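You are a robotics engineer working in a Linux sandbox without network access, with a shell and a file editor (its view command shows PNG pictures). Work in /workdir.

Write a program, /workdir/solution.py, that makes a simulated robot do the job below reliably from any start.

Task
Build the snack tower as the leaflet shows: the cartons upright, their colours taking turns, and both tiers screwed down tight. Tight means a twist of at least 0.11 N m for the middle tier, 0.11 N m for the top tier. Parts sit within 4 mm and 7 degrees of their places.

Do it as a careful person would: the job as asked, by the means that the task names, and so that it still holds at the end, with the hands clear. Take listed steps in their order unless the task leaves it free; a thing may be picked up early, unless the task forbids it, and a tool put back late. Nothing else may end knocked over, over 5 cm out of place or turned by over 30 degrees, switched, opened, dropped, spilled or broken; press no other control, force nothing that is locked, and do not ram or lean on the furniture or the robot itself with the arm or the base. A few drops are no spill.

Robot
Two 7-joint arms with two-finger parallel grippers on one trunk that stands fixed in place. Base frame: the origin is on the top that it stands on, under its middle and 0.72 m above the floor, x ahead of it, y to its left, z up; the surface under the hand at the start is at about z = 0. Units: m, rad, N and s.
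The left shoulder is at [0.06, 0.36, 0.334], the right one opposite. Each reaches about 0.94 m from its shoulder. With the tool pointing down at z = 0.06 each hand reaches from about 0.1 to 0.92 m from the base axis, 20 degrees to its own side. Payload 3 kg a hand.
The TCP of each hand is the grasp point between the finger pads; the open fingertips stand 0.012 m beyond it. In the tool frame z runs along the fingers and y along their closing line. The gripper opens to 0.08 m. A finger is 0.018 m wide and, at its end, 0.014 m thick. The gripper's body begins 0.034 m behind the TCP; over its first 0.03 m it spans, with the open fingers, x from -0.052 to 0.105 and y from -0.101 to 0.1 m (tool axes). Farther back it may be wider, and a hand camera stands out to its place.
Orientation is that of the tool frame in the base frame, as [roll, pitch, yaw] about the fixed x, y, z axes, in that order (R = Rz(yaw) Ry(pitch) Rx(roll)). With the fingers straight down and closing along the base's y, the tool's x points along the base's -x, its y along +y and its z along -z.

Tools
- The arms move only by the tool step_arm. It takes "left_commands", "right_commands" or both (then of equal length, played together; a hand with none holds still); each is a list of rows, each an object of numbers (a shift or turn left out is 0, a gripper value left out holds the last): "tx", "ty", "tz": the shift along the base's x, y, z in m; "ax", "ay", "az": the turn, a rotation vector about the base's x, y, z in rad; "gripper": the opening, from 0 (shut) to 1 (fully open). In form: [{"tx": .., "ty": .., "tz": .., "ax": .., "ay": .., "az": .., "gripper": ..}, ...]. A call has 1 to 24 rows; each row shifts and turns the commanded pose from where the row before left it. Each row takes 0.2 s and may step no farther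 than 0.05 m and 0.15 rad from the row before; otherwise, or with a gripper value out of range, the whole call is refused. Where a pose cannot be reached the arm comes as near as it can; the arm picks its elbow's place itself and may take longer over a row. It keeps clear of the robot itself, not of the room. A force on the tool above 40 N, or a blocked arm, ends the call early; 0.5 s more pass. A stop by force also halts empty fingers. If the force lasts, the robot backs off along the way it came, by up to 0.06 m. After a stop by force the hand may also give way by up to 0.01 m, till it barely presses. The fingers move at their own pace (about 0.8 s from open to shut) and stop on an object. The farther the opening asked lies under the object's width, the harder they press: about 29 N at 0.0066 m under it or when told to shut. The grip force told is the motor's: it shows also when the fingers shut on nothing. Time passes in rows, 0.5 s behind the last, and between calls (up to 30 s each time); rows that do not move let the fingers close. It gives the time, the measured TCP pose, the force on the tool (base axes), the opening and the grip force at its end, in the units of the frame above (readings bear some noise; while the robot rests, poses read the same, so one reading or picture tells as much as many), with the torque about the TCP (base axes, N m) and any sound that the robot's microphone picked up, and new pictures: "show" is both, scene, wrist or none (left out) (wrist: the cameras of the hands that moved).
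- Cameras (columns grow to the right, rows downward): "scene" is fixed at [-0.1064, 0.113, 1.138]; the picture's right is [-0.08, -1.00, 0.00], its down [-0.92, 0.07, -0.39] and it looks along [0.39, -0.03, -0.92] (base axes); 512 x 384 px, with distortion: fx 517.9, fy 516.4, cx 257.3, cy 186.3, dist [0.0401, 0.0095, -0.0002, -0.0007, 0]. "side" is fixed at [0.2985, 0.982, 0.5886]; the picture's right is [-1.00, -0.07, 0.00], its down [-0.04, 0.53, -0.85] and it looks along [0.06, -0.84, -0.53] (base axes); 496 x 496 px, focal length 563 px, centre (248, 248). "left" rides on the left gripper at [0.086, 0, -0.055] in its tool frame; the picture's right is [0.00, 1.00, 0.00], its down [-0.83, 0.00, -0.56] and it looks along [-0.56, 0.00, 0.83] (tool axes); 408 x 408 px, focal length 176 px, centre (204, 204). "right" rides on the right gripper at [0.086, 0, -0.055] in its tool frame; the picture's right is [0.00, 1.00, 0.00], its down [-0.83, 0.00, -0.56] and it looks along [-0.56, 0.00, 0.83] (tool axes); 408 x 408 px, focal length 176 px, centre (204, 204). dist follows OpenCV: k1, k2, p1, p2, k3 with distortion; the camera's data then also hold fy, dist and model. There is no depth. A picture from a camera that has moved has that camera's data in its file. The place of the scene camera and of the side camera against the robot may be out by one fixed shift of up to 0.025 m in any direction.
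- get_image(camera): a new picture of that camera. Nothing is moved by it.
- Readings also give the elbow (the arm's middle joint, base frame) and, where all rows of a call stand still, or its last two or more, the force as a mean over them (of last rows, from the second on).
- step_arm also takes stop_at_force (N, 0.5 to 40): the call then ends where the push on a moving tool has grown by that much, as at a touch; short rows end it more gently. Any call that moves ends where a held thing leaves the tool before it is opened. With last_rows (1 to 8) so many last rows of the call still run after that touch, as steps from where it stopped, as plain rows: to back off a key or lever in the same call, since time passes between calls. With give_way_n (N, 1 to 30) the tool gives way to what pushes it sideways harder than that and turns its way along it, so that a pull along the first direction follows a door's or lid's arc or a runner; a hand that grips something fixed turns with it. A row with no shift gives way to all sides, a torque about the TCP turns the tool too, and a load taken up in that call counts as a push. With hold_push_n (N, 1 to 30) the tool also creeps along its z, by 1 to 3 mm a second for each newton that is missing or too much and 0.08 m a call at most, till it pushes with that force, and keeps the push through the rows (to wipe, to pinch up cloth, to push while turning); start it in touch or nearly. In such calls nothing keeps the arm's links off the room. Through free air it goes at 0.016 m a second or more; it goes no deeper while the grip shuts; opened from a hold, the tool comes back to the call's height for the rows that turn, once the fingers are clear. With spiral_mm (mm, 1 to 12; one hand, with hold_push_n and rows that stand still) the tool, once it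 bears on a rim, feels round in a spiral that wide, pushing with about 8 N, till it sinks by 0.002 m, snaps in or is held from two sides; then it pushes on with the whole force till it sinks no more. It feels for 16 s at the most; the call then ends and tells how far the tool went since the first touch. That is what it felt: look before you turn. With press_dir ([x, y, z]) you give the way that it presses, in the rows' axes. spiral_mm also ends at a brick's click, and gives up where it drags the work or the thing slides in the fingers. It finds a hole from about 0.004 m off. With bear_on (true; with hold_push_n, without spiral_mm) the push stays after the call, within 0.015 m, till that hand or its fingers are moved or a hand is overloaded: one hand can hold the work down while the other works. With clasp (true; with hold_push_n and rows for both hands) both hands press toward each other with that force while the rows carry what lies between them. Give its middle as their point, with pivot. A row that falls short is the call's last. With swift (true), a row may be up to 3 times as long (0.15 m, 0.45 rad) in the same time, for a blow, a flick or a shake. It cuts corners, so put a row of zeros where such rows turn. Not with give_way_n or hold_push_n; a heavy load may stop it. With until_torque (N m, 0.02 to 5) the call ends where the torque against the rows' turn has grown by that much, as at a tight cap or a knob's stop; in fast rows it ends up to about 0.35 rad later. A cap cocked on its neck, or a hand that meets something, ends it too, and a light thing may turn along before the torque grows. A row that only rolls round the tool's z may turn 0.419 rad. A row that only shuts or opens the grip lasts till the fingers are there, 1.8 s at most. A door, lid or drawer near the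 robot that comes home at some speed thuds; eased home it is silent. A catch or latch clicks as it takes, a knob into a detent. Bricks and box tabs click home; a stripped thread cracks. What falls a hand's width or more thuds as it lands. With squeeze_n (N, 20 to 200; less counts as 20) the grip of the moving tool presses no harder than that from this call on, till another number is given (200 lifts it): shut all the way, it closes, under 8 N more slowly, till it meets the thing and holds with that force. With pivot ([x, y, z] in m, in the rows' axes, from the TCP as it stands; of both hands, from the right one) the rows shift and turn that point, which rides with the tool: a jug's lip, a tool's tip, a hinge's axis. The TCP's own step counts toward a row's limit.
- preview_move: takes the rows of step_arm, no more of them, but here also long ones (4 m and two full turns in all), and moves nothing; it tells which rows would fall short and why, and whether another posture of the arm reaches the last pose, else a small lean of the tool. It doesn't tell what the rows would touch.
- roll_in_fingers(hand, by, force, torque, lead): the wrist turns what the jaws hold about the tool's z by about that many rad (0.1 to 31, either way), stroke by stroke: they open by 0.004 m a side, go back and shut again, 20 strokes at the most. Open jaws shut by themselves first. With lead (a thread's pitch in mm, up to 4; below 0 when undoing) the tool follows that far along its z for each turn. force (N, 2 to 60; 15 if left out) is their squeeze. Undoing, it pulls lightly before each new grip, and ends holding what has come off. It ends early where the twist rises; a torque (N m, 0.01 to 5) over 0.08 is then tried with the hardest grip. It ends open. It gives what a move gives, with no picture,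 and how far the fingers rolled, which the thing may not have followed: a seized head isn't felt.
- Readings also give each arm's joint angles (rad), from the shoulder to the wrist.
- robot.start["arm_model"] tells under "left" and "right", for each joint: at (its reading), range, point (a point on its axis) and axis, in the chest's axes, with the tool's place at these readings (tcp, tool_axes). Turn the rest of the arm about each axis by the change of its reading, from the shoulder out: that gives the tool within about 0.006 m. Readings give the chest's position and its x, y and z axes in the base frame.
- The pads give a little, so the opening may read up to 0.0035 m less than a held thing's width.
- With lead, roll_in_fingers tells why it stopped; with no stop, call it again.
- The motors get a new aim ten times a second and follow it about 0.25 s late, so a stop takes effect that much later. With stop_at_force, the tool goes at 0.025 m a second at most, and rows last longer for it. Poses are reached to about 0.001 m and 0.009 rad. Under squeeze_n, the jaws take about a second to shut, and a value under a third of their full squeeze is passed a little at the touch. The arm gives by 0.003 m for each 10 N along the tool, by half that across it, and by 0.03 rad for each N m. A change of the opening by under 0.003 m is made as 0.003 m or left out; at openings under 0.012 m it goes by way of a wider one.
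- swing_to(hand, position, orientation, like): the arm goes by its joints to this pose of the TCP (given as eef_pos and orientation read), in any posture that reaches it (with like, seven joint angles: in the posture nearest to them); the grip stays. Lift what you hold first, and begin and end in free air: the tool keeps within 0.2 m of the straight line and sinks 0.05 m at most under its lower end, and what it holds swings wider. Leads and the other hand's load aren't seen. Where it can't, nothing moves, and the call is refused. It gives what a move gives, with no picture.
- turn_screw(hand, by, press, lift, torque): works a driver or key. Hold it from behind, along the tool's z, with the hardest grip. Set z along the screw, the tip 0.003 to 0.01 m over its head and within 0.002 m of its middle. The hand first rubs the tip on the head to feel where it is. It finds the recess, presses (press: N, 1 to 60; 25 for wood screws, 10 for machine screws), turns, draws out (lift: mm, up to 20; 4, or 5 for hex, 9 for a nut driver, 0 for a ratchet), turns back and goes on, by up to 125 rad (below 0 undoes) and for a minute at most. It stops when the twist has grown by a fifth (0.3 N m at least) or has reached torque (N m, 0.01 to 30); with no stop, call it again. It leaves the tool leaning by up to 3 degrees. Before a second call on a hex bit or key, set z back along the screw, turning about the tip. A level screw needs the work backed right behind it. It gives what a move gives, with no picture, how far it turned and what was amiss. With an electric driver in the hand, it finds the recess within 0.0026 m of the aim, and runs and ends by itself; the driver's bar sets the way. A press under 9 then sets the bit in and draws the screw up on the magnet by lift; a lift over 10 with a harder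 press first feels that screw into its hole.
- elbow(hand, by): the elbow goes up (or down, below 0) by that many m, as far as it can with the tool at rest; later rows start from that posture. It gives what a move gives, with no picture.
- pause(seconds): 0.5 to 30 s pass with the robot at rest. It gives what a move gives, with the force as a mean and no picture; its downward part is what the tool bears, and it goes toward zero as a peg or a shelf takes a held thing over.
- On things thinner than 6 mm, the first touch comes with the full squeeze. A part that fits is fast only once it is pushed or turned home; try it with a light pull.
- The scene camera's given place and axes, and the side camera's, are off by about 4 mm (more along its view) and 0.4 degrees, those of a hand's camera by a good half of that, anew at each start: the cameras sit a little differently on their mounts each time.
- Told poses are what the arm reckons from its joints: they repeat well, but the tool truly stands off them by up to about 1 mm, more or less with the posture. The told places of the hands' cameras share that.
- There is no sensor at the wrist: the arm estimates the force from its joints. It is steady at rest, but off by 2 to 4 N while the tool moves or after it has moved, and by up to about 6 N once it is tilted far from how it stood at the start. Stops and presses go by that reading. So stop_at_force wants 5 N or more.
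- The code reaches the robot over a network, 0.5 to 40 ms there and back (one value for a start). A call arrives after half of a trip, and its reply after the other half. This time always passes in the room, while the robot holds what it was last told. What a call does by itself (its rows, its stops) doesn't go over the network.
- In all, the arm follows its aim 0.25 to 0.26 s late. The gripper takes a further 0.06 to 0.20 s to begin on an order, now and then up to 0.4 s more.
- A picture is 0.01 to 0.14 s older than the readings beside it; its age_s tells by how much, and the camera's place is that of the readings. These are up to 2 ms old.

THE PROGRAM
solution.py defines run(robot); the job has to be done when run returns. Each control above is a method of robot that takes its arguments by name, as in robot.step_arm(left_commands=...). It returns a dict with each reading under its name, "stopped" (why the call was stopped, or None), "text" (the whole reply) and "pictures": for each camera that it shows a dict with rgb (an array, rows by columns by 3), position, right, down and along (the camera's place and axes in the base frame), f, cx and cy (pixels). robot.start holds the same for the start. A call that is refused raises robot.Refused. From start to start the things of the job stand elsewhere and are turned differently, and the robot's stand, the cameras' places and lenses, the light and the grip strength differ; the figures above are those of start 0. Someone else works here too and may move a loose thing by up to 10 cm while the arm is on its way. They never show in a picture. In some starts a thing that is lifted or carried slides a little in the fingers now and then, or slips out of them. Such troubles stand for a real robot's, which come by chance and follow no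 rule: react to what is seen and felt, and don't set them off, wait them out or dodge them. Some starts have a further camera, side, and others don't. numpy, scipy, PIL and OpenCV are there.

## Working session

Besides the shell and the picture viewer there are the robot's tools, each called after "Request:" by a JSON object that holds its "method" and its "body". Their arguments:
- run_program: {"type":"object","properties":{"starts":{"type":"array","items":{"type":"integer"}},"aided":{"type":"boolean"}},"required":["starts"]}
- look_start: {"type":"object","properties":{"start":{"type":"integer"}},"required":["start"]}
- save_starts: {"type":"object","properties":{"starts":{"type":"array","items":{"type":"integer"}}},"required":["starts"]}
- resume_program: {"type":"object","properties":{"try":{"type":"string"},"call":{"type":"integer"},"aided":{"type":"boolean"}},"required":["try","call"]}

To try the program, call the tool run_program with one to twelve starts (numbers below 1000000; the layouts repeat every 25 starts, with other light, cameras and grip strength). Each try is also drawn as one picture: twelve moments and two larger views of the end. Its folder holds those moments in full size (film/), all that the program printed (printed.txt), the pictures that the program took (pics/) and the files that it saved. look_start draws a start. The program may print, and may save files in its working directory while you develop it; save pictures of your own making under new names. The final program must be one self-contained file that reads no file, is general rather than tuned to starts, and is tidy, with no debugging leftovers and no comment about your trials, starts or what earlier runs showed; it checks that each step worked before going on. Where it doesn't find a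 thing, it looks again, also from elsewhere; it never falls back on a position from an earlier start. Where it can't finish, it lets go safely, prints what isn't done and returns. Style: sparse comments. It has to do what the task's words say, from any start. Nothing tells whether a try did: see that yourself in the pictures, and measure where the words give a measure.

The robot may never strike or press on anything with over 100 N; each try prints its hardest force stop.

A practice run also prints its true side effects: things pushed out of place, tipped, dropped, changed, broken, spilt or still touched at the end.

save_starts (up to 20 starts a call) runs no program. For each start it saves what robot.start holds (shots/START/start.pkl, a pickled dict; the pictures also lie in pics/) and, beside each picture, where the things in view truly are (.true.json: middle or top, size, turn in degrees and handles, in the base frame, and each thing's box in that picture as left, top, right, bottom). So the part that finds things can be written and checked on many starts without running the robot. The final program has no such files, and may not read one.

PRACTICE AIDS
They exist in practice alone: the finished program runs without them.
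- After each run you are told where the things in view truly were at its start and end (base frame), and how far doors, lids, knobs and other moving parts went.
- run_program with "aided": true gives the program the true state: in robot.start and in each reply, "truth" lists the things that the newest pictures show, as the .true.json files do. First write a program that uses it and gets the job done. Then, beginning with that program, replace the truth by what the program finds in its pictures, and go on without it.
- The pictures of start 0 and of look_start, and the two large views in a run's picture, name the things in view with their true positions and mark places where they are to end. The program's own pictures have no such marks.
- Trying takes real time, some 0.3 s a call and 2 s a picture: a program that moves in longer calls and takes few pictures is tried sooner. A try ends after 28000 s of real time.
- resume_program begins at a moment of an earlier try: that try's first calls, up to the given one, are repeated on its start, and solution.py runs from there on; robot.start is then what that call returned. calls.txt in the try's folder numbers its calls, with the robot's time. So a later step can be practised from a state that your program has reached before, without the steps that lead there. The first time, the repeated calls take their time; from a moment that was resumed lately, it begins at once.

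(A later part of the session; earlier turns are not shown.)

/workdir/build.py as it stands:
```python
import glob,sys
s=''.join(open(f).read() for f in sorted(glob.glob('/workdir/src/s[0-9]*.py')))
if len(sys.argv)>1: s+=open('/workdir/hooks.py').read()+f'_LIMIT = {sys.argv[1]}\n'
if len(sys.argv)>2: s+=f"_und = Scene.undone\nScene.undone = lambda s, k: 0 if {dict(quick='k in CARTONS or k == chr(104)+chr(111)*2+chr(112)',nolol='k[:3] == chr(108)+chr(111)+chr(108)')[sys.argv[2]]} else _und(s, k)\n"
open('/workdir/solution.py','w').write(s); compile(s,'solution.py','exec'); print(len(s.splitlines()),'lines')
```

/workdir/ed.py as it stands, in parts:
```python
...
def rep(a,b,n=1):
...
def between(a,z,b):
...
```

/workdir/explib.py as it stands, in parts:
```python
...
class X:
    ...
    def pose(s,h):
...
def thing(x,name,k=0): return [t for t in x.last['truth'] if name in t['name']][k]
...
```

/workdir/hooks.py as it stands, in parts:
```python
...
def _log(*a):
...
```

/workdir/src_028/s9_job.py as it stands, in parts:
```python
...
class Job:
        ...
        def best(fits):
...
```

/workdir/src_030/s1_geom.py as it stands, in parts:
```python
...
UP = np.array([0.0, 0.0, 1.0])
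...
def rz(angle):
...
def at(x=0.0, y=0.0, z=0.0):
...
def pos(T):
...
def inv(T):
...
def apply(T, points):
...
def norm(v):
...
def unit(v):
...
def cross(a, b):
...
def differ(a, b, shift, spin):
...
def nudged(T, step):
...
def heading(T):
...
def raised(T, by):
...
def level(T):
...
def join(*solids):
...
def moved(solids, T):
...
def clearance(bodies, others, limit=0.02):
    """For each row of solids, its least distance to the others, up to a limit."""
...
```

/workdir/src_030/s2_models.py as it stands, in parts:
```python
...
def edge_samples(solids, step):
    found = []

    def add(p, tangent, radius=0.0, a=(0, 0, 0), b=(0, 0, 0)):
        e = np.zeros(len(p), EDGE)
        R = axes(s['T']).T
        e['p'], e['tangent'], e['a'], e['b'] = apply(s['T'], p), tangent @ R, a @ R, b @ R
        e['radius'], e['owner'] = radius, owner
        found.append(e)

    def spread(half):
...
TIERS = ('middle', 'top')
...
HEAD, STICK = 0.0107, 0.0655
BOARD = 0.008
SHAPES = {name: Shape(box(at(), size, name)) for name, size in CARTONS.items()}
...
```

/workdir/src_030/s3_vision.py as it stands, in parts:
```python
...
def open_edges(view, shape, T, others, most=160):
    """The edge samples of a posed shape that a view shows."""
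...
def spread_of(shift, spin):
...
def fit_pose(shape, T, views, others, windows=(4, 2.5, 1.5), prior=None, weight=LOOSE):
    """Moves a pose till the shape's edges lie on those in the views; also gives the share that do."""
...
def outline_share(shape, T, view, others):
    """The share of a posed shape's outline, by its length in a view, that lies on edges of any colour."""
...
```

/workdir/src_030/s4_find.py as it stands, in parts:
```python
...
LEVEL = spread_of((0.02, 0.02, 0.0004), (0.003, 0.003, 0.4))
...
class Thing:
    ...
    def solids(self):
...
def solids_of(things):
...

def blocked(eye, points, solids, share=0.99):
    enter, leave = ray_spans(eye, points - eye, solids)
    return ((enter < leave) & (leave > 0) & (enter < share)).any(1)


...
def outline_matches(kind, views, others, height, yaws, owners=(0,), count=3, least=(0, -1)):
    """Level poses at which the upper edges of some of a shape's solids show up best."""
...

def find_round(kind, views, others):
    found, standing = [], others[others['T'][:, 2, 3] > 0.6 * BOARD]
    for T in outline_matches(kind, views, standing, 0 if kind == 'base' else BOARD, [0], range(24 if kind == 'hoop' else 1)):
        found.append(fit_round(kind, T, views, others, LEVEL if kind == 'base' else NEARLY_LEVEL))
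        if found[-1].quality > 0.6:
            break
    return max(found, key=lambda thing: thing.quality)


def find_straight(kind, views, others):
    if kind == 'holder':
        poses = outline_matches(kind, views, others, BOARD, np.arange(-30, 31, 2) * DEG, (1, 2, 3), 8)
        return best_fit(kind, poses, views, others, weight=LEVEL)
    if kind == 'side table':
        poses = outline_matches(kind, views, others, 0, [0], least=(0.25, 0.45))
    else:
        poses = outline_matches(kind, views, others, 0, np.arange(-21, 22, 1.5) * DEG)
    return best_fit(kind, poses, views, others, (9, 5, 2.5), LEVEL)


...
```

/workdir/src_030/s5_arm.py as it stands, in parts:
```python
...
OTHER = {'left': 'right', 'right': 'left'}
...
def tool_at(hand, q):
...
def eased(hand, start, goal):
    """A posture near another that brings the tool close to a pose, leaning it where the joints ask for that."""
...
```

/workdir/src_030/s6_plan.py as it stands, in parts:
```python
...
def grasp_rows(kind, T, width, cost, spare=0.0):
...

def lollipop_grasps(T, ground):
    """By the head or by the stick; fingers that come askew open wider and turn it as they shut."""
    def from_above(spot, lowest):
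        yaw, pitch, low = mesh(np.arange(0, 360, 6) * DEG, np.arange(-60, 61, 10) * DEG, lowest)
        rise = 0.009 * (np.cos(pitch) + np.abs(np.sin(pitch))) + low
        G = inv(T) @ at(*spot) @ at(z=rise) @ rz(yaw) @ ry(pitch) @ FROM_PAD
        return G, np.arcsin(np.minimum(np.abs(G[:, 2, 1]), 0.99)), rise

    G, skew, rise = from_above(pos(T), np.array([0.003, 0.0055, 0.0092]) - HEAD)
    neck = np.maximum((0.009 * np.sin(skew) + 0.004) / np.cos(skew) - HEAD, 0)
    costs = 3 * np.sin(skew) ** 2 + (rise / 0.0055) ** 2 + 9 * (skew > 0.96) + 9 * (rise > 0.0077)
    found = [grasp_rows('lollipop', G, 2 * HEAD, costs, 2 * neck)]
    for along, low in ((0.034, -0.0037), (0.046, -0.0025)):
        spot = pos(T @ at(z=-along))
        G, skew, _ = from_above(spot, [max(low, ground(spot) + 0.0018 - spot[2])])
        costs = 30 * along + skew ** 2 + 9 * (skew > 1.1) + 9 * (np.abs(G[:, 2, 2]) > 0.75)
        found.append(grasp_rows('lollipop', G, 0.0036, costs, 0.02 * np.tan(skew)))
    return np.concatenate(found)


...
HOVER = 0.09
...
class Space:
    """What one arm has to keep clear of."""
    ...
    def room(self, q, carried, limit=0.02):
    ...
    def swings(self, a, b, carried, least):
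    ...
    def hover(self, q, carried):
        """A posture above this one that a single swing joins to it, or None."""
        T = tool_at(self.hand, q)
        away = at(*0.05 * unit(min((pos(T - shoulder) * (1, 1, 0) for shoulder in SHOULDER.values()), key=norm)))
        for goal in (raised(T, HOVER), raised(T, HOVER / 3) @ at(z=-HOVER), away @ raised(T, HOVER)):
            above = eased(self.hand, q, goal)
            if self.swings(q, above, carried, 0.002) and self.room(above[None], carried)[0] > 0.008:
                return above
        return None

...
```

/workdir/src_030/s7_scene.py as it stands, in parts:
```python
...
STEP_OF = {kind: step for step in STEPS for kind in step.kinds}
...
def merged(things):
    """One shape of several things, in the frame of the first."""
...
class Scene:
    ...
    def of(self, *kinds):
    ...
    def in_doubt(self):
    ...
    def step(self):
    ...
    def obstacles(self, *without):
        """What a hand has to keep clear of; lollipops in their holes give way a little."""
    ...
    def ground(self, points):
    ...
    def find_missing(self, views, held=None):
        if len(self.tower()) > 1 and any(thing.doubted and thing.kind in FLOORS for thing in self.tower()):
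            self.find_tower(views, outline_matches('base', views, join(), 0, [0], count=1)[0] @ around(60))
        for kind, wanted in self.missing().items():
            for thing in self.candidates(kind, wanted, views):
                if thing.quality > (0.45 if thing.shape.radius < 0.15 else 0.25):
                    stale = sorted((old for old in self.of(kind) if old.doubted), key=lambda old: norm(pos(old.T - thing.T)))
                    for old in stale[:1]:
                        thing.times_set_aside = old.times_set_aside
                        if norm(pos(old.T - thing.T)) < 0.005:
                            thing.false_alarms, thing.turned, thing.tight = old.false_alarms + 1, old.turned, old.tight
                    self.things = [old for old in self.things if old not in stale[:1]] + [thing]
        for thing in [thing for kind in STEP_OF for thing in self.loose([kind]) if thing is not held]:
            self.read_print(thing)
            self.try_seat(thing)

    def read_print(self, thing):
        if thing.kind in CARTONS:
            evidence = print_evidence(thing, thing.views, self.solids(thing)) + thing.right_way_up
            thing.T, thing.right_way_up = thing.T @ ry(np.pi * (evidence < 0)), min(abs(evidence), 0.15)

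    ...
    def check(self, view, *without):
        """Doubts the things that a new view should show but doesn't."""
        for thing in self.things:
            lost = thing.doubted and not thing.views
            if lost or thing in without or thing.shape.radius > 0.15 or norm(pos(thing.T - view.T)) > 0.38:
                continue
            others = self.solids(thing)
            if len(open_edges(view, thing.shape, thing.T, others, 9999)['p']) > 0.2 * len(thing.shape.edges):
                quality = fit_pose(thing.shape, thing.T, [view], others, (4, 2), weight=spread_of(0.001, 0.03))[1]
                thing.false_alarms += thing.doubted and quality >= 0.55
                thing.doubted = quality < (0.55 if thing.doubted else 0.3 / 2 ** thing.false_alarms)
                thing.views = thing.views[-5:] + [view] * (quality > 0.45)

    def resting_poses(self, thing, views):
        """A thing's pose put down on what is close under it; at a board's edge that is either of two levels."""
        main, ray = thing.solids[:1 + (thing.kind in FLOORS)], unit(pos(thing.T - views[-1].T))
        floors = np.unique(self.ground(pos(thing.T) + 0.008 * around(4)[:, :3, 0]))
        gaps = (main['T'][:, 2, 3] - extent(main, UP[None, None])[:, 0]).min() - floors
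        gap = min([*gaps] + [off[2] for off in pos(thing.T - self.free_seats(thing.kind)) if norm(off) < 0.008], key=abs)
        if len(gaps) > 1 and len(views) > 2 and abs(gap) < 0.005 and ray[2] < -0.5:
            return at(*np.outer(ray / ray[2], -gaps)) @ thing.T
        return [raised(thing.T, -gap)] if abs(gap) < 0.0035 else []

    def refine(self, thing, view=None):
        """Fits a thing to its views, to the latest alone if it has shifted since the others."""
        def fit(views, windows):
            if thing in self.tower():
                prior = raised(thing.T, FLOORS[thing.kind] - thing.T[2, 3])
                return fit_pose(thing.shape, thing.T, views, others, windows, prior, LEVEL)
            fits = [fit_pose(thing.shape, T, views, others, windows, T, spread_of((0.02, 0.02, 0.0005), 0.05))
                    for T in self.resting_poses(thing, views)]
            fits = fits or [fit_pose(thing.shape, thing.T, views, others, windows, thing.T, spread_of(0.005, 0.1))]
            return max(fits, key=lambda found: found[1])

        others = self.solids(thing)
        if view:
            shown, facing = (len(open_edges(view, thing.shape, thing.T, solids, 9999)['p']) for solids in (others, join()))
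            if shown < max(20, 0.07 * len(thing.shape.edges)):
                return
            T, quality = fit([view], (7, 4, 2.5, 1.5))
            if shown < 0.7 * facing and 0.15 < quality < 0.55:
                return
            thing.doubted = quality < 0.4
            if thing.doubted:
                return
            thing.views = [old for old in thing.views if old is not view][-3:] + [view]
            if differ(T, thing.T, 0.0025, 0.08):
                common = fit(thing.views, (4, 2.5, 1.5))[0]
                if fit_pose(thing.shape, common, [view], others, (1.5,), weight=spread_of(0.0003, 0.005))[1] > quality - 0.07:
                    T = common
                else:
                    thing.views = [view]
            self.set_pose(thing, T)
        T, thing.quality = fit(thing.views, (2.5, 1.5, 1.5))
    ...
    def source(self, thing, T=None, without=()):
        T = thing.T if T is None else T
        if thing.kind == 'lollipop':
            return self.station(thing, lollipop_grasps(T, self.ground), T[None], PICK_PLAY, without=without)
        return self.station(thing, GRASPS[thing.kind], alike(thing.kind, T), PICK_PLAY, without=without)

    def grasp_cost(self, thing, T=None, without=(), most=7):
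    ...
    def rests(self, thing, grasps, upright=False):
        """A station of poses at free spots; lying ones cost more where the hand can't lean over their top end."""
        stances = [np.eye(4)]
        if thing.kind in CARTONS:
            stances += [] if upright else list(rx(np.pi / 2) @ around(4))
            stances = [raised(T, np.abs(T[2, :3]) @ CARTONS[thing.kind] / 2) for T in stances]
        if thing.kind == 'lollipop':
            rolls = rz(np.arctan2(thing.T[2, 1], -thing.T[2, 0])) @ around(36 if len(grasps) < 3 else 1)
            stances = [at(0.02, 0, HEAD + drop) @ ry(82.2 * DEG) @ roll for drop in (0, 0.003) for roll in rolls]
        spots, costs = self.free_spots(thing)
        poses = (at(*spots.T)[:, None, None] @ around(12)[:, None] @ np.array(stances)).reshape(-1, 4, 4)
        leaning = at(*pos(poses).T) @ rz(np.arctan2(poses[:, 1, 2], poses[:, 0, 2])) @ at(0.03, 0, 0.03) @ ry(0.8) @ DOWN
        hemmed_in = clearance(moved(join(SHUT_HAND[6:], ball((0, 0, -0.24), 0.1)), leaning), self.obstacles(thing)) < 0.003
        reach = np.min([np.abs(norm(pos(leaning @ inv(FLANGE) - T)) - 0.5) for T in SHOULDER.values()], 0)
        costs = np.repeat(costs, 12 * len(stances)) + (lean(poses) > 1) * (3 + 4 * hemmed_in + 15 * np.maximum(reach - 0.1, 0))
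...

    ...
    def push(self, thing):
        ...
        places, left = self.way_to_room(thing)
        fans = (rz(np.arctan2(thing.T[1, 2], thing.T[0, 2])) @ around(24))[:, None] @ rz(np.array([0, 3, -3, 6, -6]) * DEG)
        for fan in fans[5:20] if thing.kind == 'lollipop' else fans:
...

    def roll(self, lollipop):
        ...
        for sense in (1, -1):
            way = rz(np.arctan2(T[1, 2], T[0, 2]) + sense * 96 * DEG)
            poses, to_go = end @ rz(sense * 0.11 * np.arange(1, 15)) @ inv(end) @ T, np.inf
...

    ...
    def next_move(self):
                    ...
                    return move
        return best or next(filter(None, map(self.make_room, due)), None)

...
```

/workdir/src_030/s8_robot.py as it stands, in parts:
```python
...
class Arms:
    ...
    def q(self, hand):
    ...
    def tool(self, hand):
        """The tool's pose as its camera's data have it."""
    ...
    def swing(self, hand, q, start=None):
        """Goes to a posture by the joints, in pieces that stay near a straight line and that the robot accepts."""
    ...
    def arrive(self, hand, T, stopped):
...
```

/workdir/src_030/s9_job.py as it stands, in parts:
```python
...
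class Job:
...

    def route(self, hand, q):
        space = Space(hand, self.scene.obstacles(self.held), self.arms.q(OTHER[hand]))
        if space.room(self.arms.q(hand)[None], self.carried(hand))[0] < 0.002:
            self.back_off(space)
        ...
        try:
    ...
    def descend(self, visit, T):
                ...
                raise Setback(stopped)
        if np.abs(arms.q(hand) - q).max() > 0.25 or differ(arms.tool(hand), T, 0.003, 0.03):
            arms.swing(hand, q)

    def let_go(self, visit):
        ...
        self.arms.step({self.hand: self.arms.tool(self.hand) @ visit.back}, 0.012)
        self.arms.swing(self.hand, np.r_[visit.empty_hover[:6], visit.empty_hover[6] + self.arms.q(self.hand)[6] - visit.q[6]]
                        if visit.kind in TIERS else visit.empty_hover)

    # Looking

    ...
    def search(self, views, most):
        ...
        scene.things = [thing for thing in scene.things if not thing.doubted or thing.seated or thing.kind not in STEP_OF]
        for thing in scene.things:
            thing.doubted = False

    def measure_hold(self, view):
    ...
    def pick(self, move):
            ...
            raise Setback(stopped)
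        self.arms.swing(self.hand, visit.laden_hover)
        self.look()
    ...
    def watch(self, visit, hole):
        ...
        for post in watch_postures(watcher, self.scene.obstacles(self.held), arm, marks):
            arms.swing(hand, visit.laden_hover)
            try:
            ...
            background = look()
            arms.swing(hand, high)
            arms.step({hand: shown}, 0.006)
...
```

View /workdir/v/a.png

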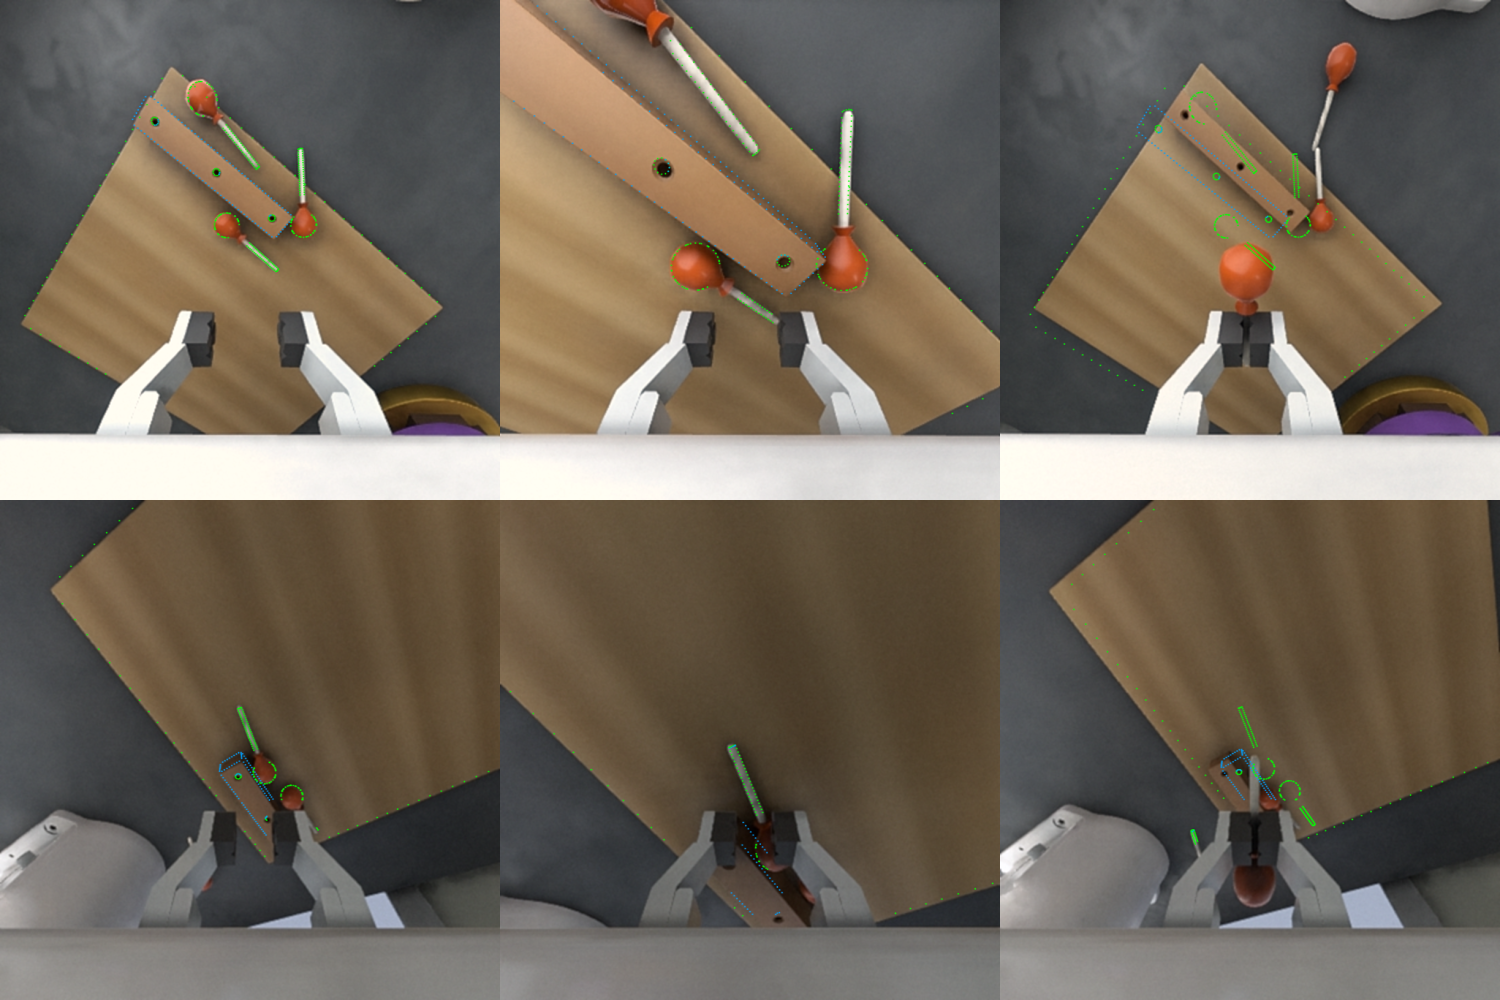

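```bash
cd /workdir && cat ed.py && cat > e1.py <<'E'
from ed import *
# askew stick grasps
rep('''def lollipop_grasps(T, ground):
    """By the head or by the stick; fingers that come askew open wider and turn it as they shut."""''','''def lollipop_grasps(T, ground, others):
    """By the head or by the stick; fingers that come askew open wider and turn it as they shut, which needs room."""''')
rep('''        found.append(grasp_rows('lollipop', G, 0.0036, costs, 0.02 * np.tan(skew)))
''','''        rows = grasp_rows('lollipop', G, 0.0036, costs, 0.02 * np.tan(skew))
        swivel = (heading(T @ rows['T']) - pointing(T) + np.pi / 2) % np.pi - np.pi / 2
        turned = at(*spot + 0.003 * UP) @ rz(swivel) @ at(*-spot) @ T
        rows['cost'] += 3 * (clearance(moved(SHAPES['lollipop'].solids, turned), others, 0) < -0.004)
        found.append(rows)
''')
rep("lollipop_grasps(T, self.ground), T[None]","lollipop_grasps(T, self.ground, self.solids(thing, *without)), T[None]")
rep("np.arctan2(poses[:, 1, 2], poses[:, 0, 2])","pointing(poses)")
rep("np.arctan2(thing.T[1, 2], thing.T[0, 2])","pointing(thing.T)")
rep("np.arctan2(T[1, 2], T[0, 2])","pointing(T)",2)
E
python e1.py; cat src/s1_geom.py
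```

```text
import glob
def rep(a,b,n=1):
    hits=[f for f in sorted(glob.glob('/workdir/src/s*.py')) if a in open(f).read()]
    assert len(hits)==1,(a,hits)
    s=open(hits[0]).read(); assert n==0 or s.count(a)==n,(a,s.count(a))
    open(hits[0],'w').write(s.replace(a,b))
def between(a,z,b):
    hits=[f for f in sorted(glob.glob('/workdir/src/s*.py')) if a in open(f).read()]
    assert len(hits)==1,(a,hits)
    s=open(hits[0]).read(); assert s.count(a)==1; i=s.index(a); j=s.index(z,i+1) if z else len(s)
    open(hits[0],'w').write(s[:i]+b+s[j:])
"""Builds the snack tower: big cartons, hoop, middle tier, small cartons, top tier, lollipops."""
import contextlib
import copy
import itertools
from collections import namedtuple

import cv2
import numpy as np
from scipy import ndimage
from scipy.spatial.transform import Rotation

# ---------------------------------------------------------------- geometry

DEG = np.pi / 180
UP = np.array([0.0, 0.0, 1.0])
DOWN = np.diag([-1.0, 1.0, -1.0, 1.0])


def turn(axis, angle):
    angle = np.asarray(angle, float)
    i, j = (axis + 1) % 3, (axis + 2) % 3
    T = np.zeros(angle.shape + (4, 4))
    T[..., axis, axis] = T[..., 3, 3] = 1
    T[..., i, i] = T[..., j, j] = np.cos(angle)
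    T[..., j, i] = np.sin(angle)
    T[..., i, j] = -T[..., j, i]
    return T


def rx(angle):
    return turn(0, angle)


def ry(angle):
    return turn(1, angle)


def rz(angle):
    return turn(2, angle)


def at(x=0.0, y=0.0, z=0.0):
    p = np.stack(np.broadcast_arrays(x, y, z), -1)
    T = np.zeros(p.shape[:-1] + (4, 4)) + np.eye(4)
    T[..., :3, 3] = p
    return T


def pos(T):
    return T[..., :3, 3]


def axes(T):
    return T[..., :3, :3]


def placed(T, p):
    T = T.copy()
    T[..., :3, 3] = p
    return T


def inv(T):
    return np.linalg.inv(T)


def apply(T, points):
    return points @ axes(T).swapaxes(-1, -2) + pos(T)[..., None, :]


def norm(v):
    return np.sqrt(np.einsum('...i,...i', v, v))


def unit(v):
    return v / np.maximum(norm(v), 1e-12)[..., None]


def dot(a, b):
    return np.einsum('...i,...i', a, b)


def cross(a, b):
    return a[..., [1, 2, 0]] * b[..., [2, 0, 1]] - a[..., [2, 0, 1]] * b[..., [1, 2, 0]]


def offset(goal, start):
    """Shift and rotation vector, in base axes, from one pose to another."""
    spin = Rotation.from_matrix(axes(goal) @ axes(start).swapaxes(-1, -2)).as_rotvec()
    return np.concatenate([pos(goal) - pos(start), spin], -1)


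def differ(a, b, shift, spin):
    way = offset(a, b)
    return norm(way[:3]) > shift or norm(way[3:]) > spin


def nudged(T, step):
    out = placed(T, pos(T) + step[:3])
    out[:3, :3] = Rotation.from_rotvec(step[3:]).as_matrix() @ axes(T)
    return out


def heading(T):
    return np.arctan2(T[..., 1, 0], T[..., 0, 0])


def lean(T):
    return np.arccos(np.clip(T[..., 2, 2], -1, 1))


def raised(T, by):
    return at(z=by) @ T


def level(T):
    return at(*pos(T)) @ rz(heading(T))


def mesh(*ranges):
    return [g.ravel() for g in np.meshgrid(*ranges, indexing='ij')]


# A solid is a box or a z-cylinder with these half sizes, grown by a radius.
SOLID = np.dtype([('T', float, (4, 4)), ('half', float, 3), ('round', bool), ('grow', float), ('paint', 'U6')])


def box(T, size, paint=''):
    T = T.reshape(-1, 4, 4)
    s = np.zeros(len(T), SOLID)
    s['T'], s['half'], s['paint'] = T, np.array(size) / 2, paint
    return s


def block(x, y, z, paint=''):
    return box(at(np.mean(x), np.mean(y), np.mean(z)), (np.ptp(x), np.ptp(y), np.ptp(z)), paint)


def drum(radius, low, high, paint='', T=np.eye(4)):
    s = box(T @ at(z=(low + high) / 2), (2 * radius, 2 * radius, high - low), paint)
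    s['round'] = True
    return s


def ball(centre, radius, paint=''):
    s = box(at(*centre), (0, 0, 0), paint)
    s['grow'] = radius
    return s


def join(*solids):
    return np.concatenate(solids, -1) if solids else np.zeros(0, SOLID)


def moved(solids, T):
    out = np.broadcast_to(solids, T.shape[:-2] + solids.shape[-1:]).copy()
    out['T'] = T[..., None, :, :] @ solids['T']
    return out


def grown(solids, by):
    out = solids.copy()
    out['grow'] += by
    return out


def nearest_in(s, points):
    R, half = axes(s['T']), s['half']
    p = ((points - pos(s['T']))[:, None] @ R)[:, 0]
    q = np.clip(p, -half, half)
    scale = np.minimum(1, half[:, 0] / np.maximum(norm(p[:, :2]), 1e-9))
    q[:, :2] = np.where(s['round'][:, None], p[:, :2] * scale[:, None], q[:, :2])
    return (R @ q[..., None])[..., 0] + pos(s['T'])


def extent(s, directions):
    local, half = np.abs(directions @ axes(s['T'])), s['half'][:, None]
    flat = np.where(s['round'][:, None], half[..., 0] * norm(local[..., :2]), dot(local[..., :2], half[..., :2]))
    return flat + local[..., 2] * half[..., 2] + s['grow'][:, None]


def gaps(a, b):
    """Lower bounds on the distances of pairs of solids, by separating axes."""
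    p = pos(a['T'])
    for _ in range(2):
        q = nearest_in(b, p)
        p = nearest_in(a, q)
    u, v = axes(a['T']).swapaxes(1, 2), axes(b['T']).swapaxes(1, 2)
    crossed = cross(u[:, :, None], v[:, None]).reshape(-1, 9, 3)
    n = unit(np.concatenate([u, v, crossed, (p - q)[:, None], (p - nearest_in(b, p))[:, None]], 1) + 1e-9 * UP)
    return (np.abs(dot(n, (pos(a['T']) - pos(b['T']))[:, None])) - extent(a, n) - extent(b, n)).max(1)


def clearance(bodies, others, limit=0.02):
    """For each row of solids, its least distance to the others, up to a limit."""
    out = np.full(len(bodies), float(limit))
    flat = bodies.ravel()
    if len(flat) == 0 or len(others) == 0:
        return out
    centres, radii = pos(flat['T']), norm(flat['half']) + flat['grow']
    spans, middles = extent(others, np.eye(3)[None]) + limit, pos(others['T'])
    low, high = (centres - radii[:, None]).min(0), (centres + radii[:, None]).max(0)
    own = extent(flat, np.eye(3)[None])
    pairs = [(np.flatnonzero((np.abs(centres - middles[k]) < own + spans[k]).all(1)), k)
             for k in np.flatnonzero(((middles + spans > low) & (middles - spans < high)).all(1))]
    if not any(len(i) for i, _ in pairs):
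        return out
    i, k = np.concatenate([i for i, _ in pairs]), np.concatenate([np.full(len(i), k) for i, k in pairs])
    row = i // bodies.shape[1]
    apart = norm(centres[i] - nearest_in(others[k], centres[i])) - others['grow'][k]
    np.minimum.at(out, row, apart - (flat['half'].min(1) + flat['grow'])[i])
    unsure = (apart - radii[i] < out[row] - 1e-9) & (out[row] > -0.004)
    if unsure.any():
        np.minimum.at(out, row[unsure], gaps(flat[i[unsure]], others[k[unsure]]))
    return out


def ray_spans(origin, directions, s):
    """Where rays (rows) enter and leave solids (columns); entry > exit is a miss."""
    R, half = axes(s['T']), s['half'] + s['grow'][:, None]
    o = ((origin - pos(s['T']))[:, None] @ R)[:, 0]
    d = (directions @ R).swapaxes(0, 1) + 1e-12
    a, b = (-half - o) / d, (half - o) / d
    enter, leave = np.minimum(a, b).max(2), np.maximum(a, b).min(2)
    is_ball = ~s['half'].any(1)
    curved = s['round'] | is_ball
    keep = np.stack([curved, curved, is_ball], 1)[curved]
    o, d = o[curved] * keep, d[:, curved] * keep
    middle = -dot(o, d) / dot(d, d)
    square = middle ** 2 - (dot(o, o) - half[curved, 0] ** 2) / dot(d, d)
    root = np.sign(square) * np.sqrt(np.abs(square))
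    enter[:, curved] = np.maximum(enter[:, curved], middle - root)
    leave[:, curved] = np.minimum(leave[:, curved], middle + root)
    return enter, leave
```

```bash
cd /workdir && cat > e1.py <<'E'
from ed import *
rep('''def lean(T):''','''def pointing(T):
    return np.arctan2(T[..., 1, 2], T[..., 0, 2])


def lean(T):''')
# holder
rep('''    found, standing = [], others[others['T'][:, 2, 3] > 0.6 * BOARD]
    for T in outline_matches(kind, views, standing,''','''    found = []
    for T in outline_matches(kind, views, standing(others),''')
rep('''def find_round(''','''def standing(solids):
    return solids[solids['T'][:, 2, 3] > 0.6 * BOARD]


def find_round(''')
rep("poses = outline_matches(kind, views, others, BOARD,","poses = outline_matches(kind, views, standing(others), BOARD,")
between('''                    stale = sorted(''','''        for thing in [thing for kind in STEP_OF''','''                    self.add(thing)
''')
rep('''    def read_print(self''','''    def add(self, thing):
        """Takes in a thing that was found, in place of the nearest one of its kind that was in doubt."""
        stale = [old for old in self.of(thing.kind) if old.doubted]
        if old := min(stale, key=lambda old: norm(pos(old.T - thing.T)), default=None):
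            self.things.remove(old)
            thing.times_set_aside = old.times_set_aside
            if norm(pos(old.T - thing.T)) < 0.005:
                thing.false_alarms, thing.turned, thing.tight = old.false_alarms + 1, old.turned, old.tight
            for board in self.of('parts board') * (thing.kind == 'holder'):
                T = level(thing.T) @ inv(level(old.T)) @ board.T
                board.T = fit_pose(board.shape, T, thing.views, self.solids(board), (6, 4, 2.5), weight=LEVEL)[0]
        self.things.append(thing)

    def read_print(self''')
rep('''        for thing in scene.things:
            thing.doubted = False
''','''        for thing in scene.in_doubt():
            thing.doubted, thing.false_alarms = False, thing.false_alarms + 1
''')
# doubts
between('''            others = self.solids(thing)
            if len(open_edges(view, thing.shape, thing.T, others, 9999)['p']) > 0.2''','''    def resting_poses''','''            others = solids_of([other for other in self.things if other is not thing])
            if edge_count(view, thing, others) > 0.2 * len(thing.shape.edges):
                quality = quality_at(thing.shape, thing.T, view, others)
                in_shade = thing.seated and not thing.doubted and outline_share(thing.shape, thing.T, view, others) > 0.18
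                thing.false_alarms += thing.doubted and quality >= 0.55
                thing.doubted = quality < (0.55 if thing.doubted else 0.3 / 2 ** thing.false_alarms) and not in_shade
                thing.views = thing.views[-5:] + [view] * (quality > 0.45)

    def shows_tower(self, view):
        tower = self.tower()
        return quality_at(merged(tower), tower[0].T, view, self.solids(*tower)) > 0.27

''')
rep('''def blocked(eye''','''def edge_count(view, thing, others):
    return len(open_edges(view, thing.shape, thing.T, others, len(thing.shape.edges))['p'])


def quality_at(shape, T, view, others):
    return fit_pose(shape, T, [view], others, (4, 2), weight=spread_of(0.001, 0.03))[1]


def blocked(eye''')
rep('''(len(open_edges(view, thing.shape, thing.T, solids, 9999)['p']) for solids in (others, join()))''','''edge_count(view, thing, others), edge_count(view, thing, join())''')
rep('''            thing.doubted = quality < 0.4
            if thing.doubted:
                return
''','''            thing.doubted = quality < 0.4 and not (thing.seated and self.shows_tower(view))
            if quality < 0.4:
                return
''')
# lollipop lean
rep('''    def refine(self, thing, view=None):''','''    def stick_down(self, T):
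        """A lying lollipop's pose with its stick on the ground, if it is nearly so."""
        along = np.linspace(0.025, STICK, 9)
        stick = apply(T, np.outer(-along, UP))
        angle = ((stick[:, 2] - self.ground(stick) - 0.0018) / along).min()
        return nudged(T, np.r_[0, 0, 0, angle * unit(cross(T[:3, 2], UP))]) if abs(angle) < 0.14 else T

    def refine(self, thing, view=None):''')
rep('''            fits = [fit_pose(thing.shape, T, views, others, windows, T, spread_of((0.02, 0.02, 0.0005), 0.05))
                    for T in self.resting_poses(thing, views)]
''','''            poses, spin = self.resting_poses(thing, views), 0.05
            if thing.kind == 'lollipop' and lean(thing.T) > 1:
                poses, spin = map(self.stick_down, poses), (0.012, 0.012, 0.05)
            fits = [fit_pose(thing.shape, T, views, others, windows, T, spread_of((0.02, 0.02, 0.0005), spin)) for T in poses]
''')
# next move
rep('''        return best or next(filter(None, map(self.make_room, due)), None)''','''        if best and (best.cost < 11 or np.isfinite(self.grasp_cost(best.thing))):
            return best
        return next(filter(None, map(self.make_room, due)), best)''')
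# hover
rep('''        for goal in (raised(T, HOVER), raised(T, HOVER / 3) @ at(z=-HOVER), away @ raised(T, HOVER)):
            above = eased(self.hand, q, goal)
''','''        goals = raised(T, HOVER), raised(T, HOVER / 3) @ at(z=-HOVER), away @ raised(T, HOVER)
        for above in sorted((eased(self.hand, q, goal) for goal in goals), key=lambda above: above[1] - q[1] > 0.25):
''')
# checked swings
rep('''    def route(self, hand, q):
        space = Space(hand, self.scene.obstacles(self.held), self.arms.q(OTHER[hand]))
''','''    def space(self, hand):
        return Space(hand, self.scene.obstacles(self.held), self.arms.q(OTHER[hand]))

    def hop(self, q):
        """Swings to a posture close by or, if the arm stands so that this would touch something, goes straight to its pose."""
        hand, ends = self.hand, np.array([self.arms.q(self.hand), q])
        space, carried = self.space(hand), self.carried(hand)
        if space.swings(*ends, carried, space.room(ends, carried, 0.002).min() - 0.002):
            self.arms.swing(hand, q)
        else:
            self.arms.arrive(hand, tool_at(hand, q), self.arms.step({hand: tool_at(hand, q)}, 0.005, 0.05, stop_at_force=14))

    def route(self, hand, q):
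        space = self.space(hand)
''')
rep('''differ(arms.tool(hand), T, 0.003, 0.03):
            arms.swing(hand, q)''','''differ(arms.tool(hand), T, 0.003, 0.03):
            self.hop(q)''')
between('''        self.arms.swing(self.hand, np.r_[visit.empty_hover[:6]''','''    # Looking''','''        rolled = (self.arms.q(self.hand) - visit.q)[6] * (visit.kind in TIERS)
        self.hop(np.r_[visit.empty_hover[:6], visit.empty_hover[6] + rolled])

''')
rep("        self.arms.swing(self.hand, visit.laden_hover)","        self.hop(visit.laden_hover)")
rep("            arms.swing(hand, visit.laden_hover)","            self.hop(visit.laden_hover)")
rep("            arms.swing(hand, high)","            self.hop(high)")
E
python e1.py; cat ma.sh; cat >> hooks.py <<'E'
_hop = Job.hop
def _hop1(self, q):
    n = _N[0]; old = Arms.swing; used = []
    Arms.swing = lambda s, *a, **k: (used.append(1), old(s, *a, **k))[1]
    try: _hop(self, q)
    finally:
        Arms.swing = old
        if not used: _log('  STRAIGHT hop')
Job.hop = _hop1
E
python build.py 5400; export OMP_NUM_THREADS=1; timeout 570 ./ma.sh 1 53 54 71 20 3 21 56 59
```

```text
#!/bin/bash
# ma.sh seed layouts...
export OMP_NUM_THREADS=1; cd /workdir; s=$1; shift
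echo "$@" | tr ' ' '\n' | xargs -P2 -I{} sh -c "timeout 560 python mock.py {} $s | tail -1 | sed \"s/'HIT \(base\|middle\|top\|parts board\)',\? \?//g; s/'//g\""
for l in "$@"; do echo -n "$l: "; grep -h 'SETBACK\|CRASH' runs/m$l/out.txt | cut -c8-40 | sort | uniq -c | tr -s ' \n' ' '; echo; done
2624 lines
54 1 left: [] turned [19, 19] calls 565 setbacks 5 aside 9 push 0 [slid red, slid teal, slid hoop, slid middle, slid pink, slid yellow, slid lollipop, moved base, HIT lollipop, HIT holder, ] 108s
71 1 left: [lollipop] turned [19, 19] calls 895 setbacks 9 aside 12 push 0 [slid red, slip teal, FELL teal, slid teal, slip pink, FELL pink, slip lollipop, FELL lollipop, HIT holder, slid lollipop, HIT lollipop, HIT pink, HIT teal, HIT yellow, HIT red, moved lollipop] 250s
20 1 left: [] turned [19, 19] calls 486 setbacks 2 aside 3 push 0 [moved base, slip red, FELL red, LIMIT, slid lollipop] 87s
53 1 left: [lollipop, lollipop, lollipop] turned [19, 19] calls 1584 setbacks 43 aside 11 push 0 [moved base, slid lollipop, HIT holder, slip lollipop, FELL lollipop, HIT lollipop, HIT hoop] 501s
3 1 left: [hoop, middle, top, teal, pink, pink, yellow, yellow, lollipop, lollipop, lollipop] turned [0, 0] calls 223 setbacks 1 aside 3 push 0 [slip teal, FELL teal, moved hoop, slid red] 98s
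```

```bash
cd /workdir && pkill -f mock.py; grep -E 'MOVE|SETBACK|FOUND| PUT|stick|STRAIGHT|\*\*|slip|FELL|HIT' runs/m53/out.txt | awk '/lollipop\[/&&/MOVE/{f=1} f' | cut -c1-170 | head -60; echo; grep -E 'MOVE|SETBACK|FOUND| PUT|stick|STRAIGHT|slip|FELL|HIT' runs/m3/out.txt | cut -c1-170 | tail -22; grep -c STRAIGHT runs/m{53,54,71,20,3}/out.txt
```

```text
MOVE aside lollipop[ 0.326 -0.308  0.018] lean 83 -> [ 0.45  -0.286  0.022] lean 82 right cost 5.7 w4 tilt 10/11 [0.6s] real 55
  STRAIGHT hop
 PUT aside lollipop[ 0.328 -0.298  0.144] lean 68 -> [ 0.45  -0.286  0.022] lean 82 right cost 3.2 w4 tilt 11 [0.3s]
MOVE seat lollipop[ 0.448 -0.287  0.018] lean 83 -> [0.323 0.101 0.266] lean 0 right cost 1.5 w21 tilt 10/73 [0.3s] real 57
 PUT seat lollipop[ 0.448 -0.287  0.134] lean 86 -> [0.323 0.101 0.266] lean 0 right cost 1.0 w21 tilt 73 [0.0s]
  stick [127, 129, 131, 126, 128, 130] d(2.0 5.8 -2.7|0.8 0.3 0.1) q2.75 tip(1.7 6.7 -2.7) shifts ['(1.8 5.4 1.0)', '(-0.1 4.3 -1.5)', '(2.4 2.7 -1.9)'] err(1.9 5.9 -2.6)
MOCK HIT top
MOVE aside lollipop[ 0.282 -0.258  0.019] lean 77 -> [ 0.36  -0.144  0.022] lean 82 left cost 5.5 w21 tilt 0/6 [0.6s] real 62
MOCK HIT holder
MOCK HIT holder
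 PUT aside lollipop[ 0.282 -0.258  0.135] lean 77 -> [ 0.36  -0.144  0.022] lean 82 left cost 3.3 w21 tilt 6 [0.4s]
MOCK HIT parts board
 FOUND [0.5s] lollipop[ 0.36 -0.14  0.02] q0.93 missing {}
MOVE seat lollipop[ 0.36  -0.144  0.018] lean 83 -> [0.347 0.1   0.266] lean 0 right cost 2.1 w21 tilt 0/83 [0.2s] real 66
 PUT seat lollipop[ 0.361 -0.143  0.134] lean 83 -> [0.347 0.1   0.266] lean 0 right cost 1.5 w21 tilt 83 [0.0s]
SETBACK things are not where they were
 FOUND [0.0s] missing {}
 PUT seat lollipop[0.278 0.094 0.323] lean 93 -> [0.347 0.1   0.266] lean 0 right cost 2.2 w21 tilt 83 [0.0s]
SETBACK the hole is not seen from two sides
MOCK slip lollipop
MOCK FELL lollipop
SETBACK the held thing left the tool
 FOUND [0.3s] lollipop[0.47 0.09 0.01] q0.96 missing {}
MOVE roll lollipop[ 0.264 -0.382  0.018] lean 84 -> [ 0.234 -0.375  0.018] lean 84 left cost 6.3 w0 tilt 15/15 [1.2s] real 75
 FOUND [0.4s] lollipop[ 0.26 -0.38  0.01] q0.77 missing {}
MOVE rake lollipop[0.323 0.101 0.258] lean 0 -> [0.488 0.063 0.068] lean 0 left cost 2.1 w21 tilt 0/0 [3.6s] real 81
SETBACK things are not where they were
MOVE seat lollipop[0.321 0.096 0.259] lean 0 -> [0.323 0.101 0.266] lean 0 right cost 1.0 w21 tilt 0/0 [0.3s] real 81
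MOCK HIT top
 PUT seat lollipop[0.321 0.096 0.388] lean 1 -> [0.323 0.101 0.266] lean 0 right cost 0.0 w21 tilt 0 [0.0s]
SETBACK the hole is not seen from two sides
 PUT seat lollipop[0.409 0.224 0.325] lean 10 -> [0.323 0.101 0.266] lean 0 right cost 0.2 w21 tilt 0 [0.0s]
SETBACK the hole is not seen from two sides
 PUT seat lollipop[0.409 0.224 0.325] lean 10 -> [0.347 0.1   0.266] lean 0 right cost 0.8 w21 tilt 0 [0.0s]
  stick [182, 184, 181, 183] d(5.9 -0.3 -3.3|4.0 -2.5 0.0) q2.59 tip(8.7 4.2 -3.0) shifts ['(4.6 -1.4 3.4)', '(1.5 -2.5 4.2)'] err(4.3 -4.6 3.7) tilt 5.4/6
MOCK HIT top
MOVE rake lollipop[0.347 0.1   0.258] lean 0 -> [0.488 0.063 0.068] lean 0 left cost 2.1 w21 tilt 0/0 [3.9s] real 96
SETBACK things are not where they were
MOVE seat lollipop[0.343 0.104 0.258] lean 6 -> [0.334 0.081 0.266] lean 0 left cost 1.4 w21 tilt 10/16 [0.4s] real 97
MOCK HIT top
 PUT seat lollipop[0.343 0.104 0.388] lean 6 -> [0.334 0.081 0.266] lean 0 left cost 0.3 w21 tilt 16 [0.0s]
MOCK slip lollipop
MOCK FELL lollipop
SETBACK the held thing left the tool
 FOUND [0.4s] lollipop[ 0.3  -0.02  0.01] q0.91 missing {}
MOVE aside lollipop[ 0.299 -0.017  0.011] lean 82 -> [ 0.39  -0.161  0.022] lean 82 right cost 9.0 w4 tilt 20/20 [1.8s] real 102
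MOCK HIT lollipop
MOCK HIT lollipop
MOCK HIT lollipop
MOCK HIT lollipop
MOCK HIT base
MOCK HIT hoop
 PUT aside lollipop[ 0.3   -0.015  0.125] lean 83 -> [ 0.36  -0.144  0.022] lean 82 right cost 3.3 w4 tilt 21 [0.5s]
 FOUND [0.5s] lollipop[ 0.38 -0.11  0.02] q0.95 missing {}
MOVE seat lollipop[ 0.376 -0.115  0.019] lean 82 -> [0.334 0.081 0.266] lean 0 left cost 1.9 w21 tilt 0/82 [0.7s] real 107
 PUT seat lollipop[ 0.376 -0.115  0.135] lean 83 -> [0.334 0.081 0.266] lean 0 left cost 1.4 w21 tilt 82 [0.0s]
  stick [207, 209, 211, 206, 208, 210] d(-5.1 -0.8 -0.0|-0.1 0.8 0.3) q1.43 tip(-6.0 -0.9 -0.0) shifts ['(-2.6 1.4 -2.5)', '(-5.5 -0.5 0.4)', '(-2.4 -2.6 4.0)'] err(-5.5 
MOCK HIT top
MOVE rake lollipop[0.334 0.081 0.258] lean 0 -> [0.488 0.063 0.068] lean 0 left cost 2.4 w21 tilt 0/0 [4.2s] real 116
SETBACK things are not where they were

 FOUND [0.3s] missing {'teal': 1}
 FOUND [0.4s] missing {'teal': 1}
 FOUND [0.4s] missing {'teal': 1}
 FOUND [0.5s] missing {'teal': 1}
 FOUND [0.6s] missing {'teal': 1}
 FOUND [0.6s] missing {'teal': 1}
 FOUND [0.7s] missing {'teal': 1}
 FOUND [0.7s] missing {'teal': 1}
 FOUND [0.6s] missing {'teal': 1}
 FOUND [0.7s] missing {'teal': 1}
 FOUND [0.1s] missing {'teal': 1}
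 FOUND [0.2s] missing {'teal': 1}
 FOUND [0.3s] missing {'teal': 1}
 FOUND [0.4s] missing {'teal': 1}
 FOUND [0.4s] missing {'teal': 1}
 FOUND [0.4s] missing {'teal': 1}
 FOUND [0.5s] missing {'teal': 1}
 FOUND [0.5s] missing {'teal': 1}
 FOUND [0.6s] missing {'teal': 1}
 FOUND [0.6s] missing {'teal': 1}
 FOUND [0.6s] missing {'teal': 1}
 FOUND [0.8s] missing {'teal': 1}
runs/m53/out.txt:4
runs/m54/out.txt:0
runs/m71/out.txt:1
runs/m20/out.txt:0
runs/m3/out.txt:0
```

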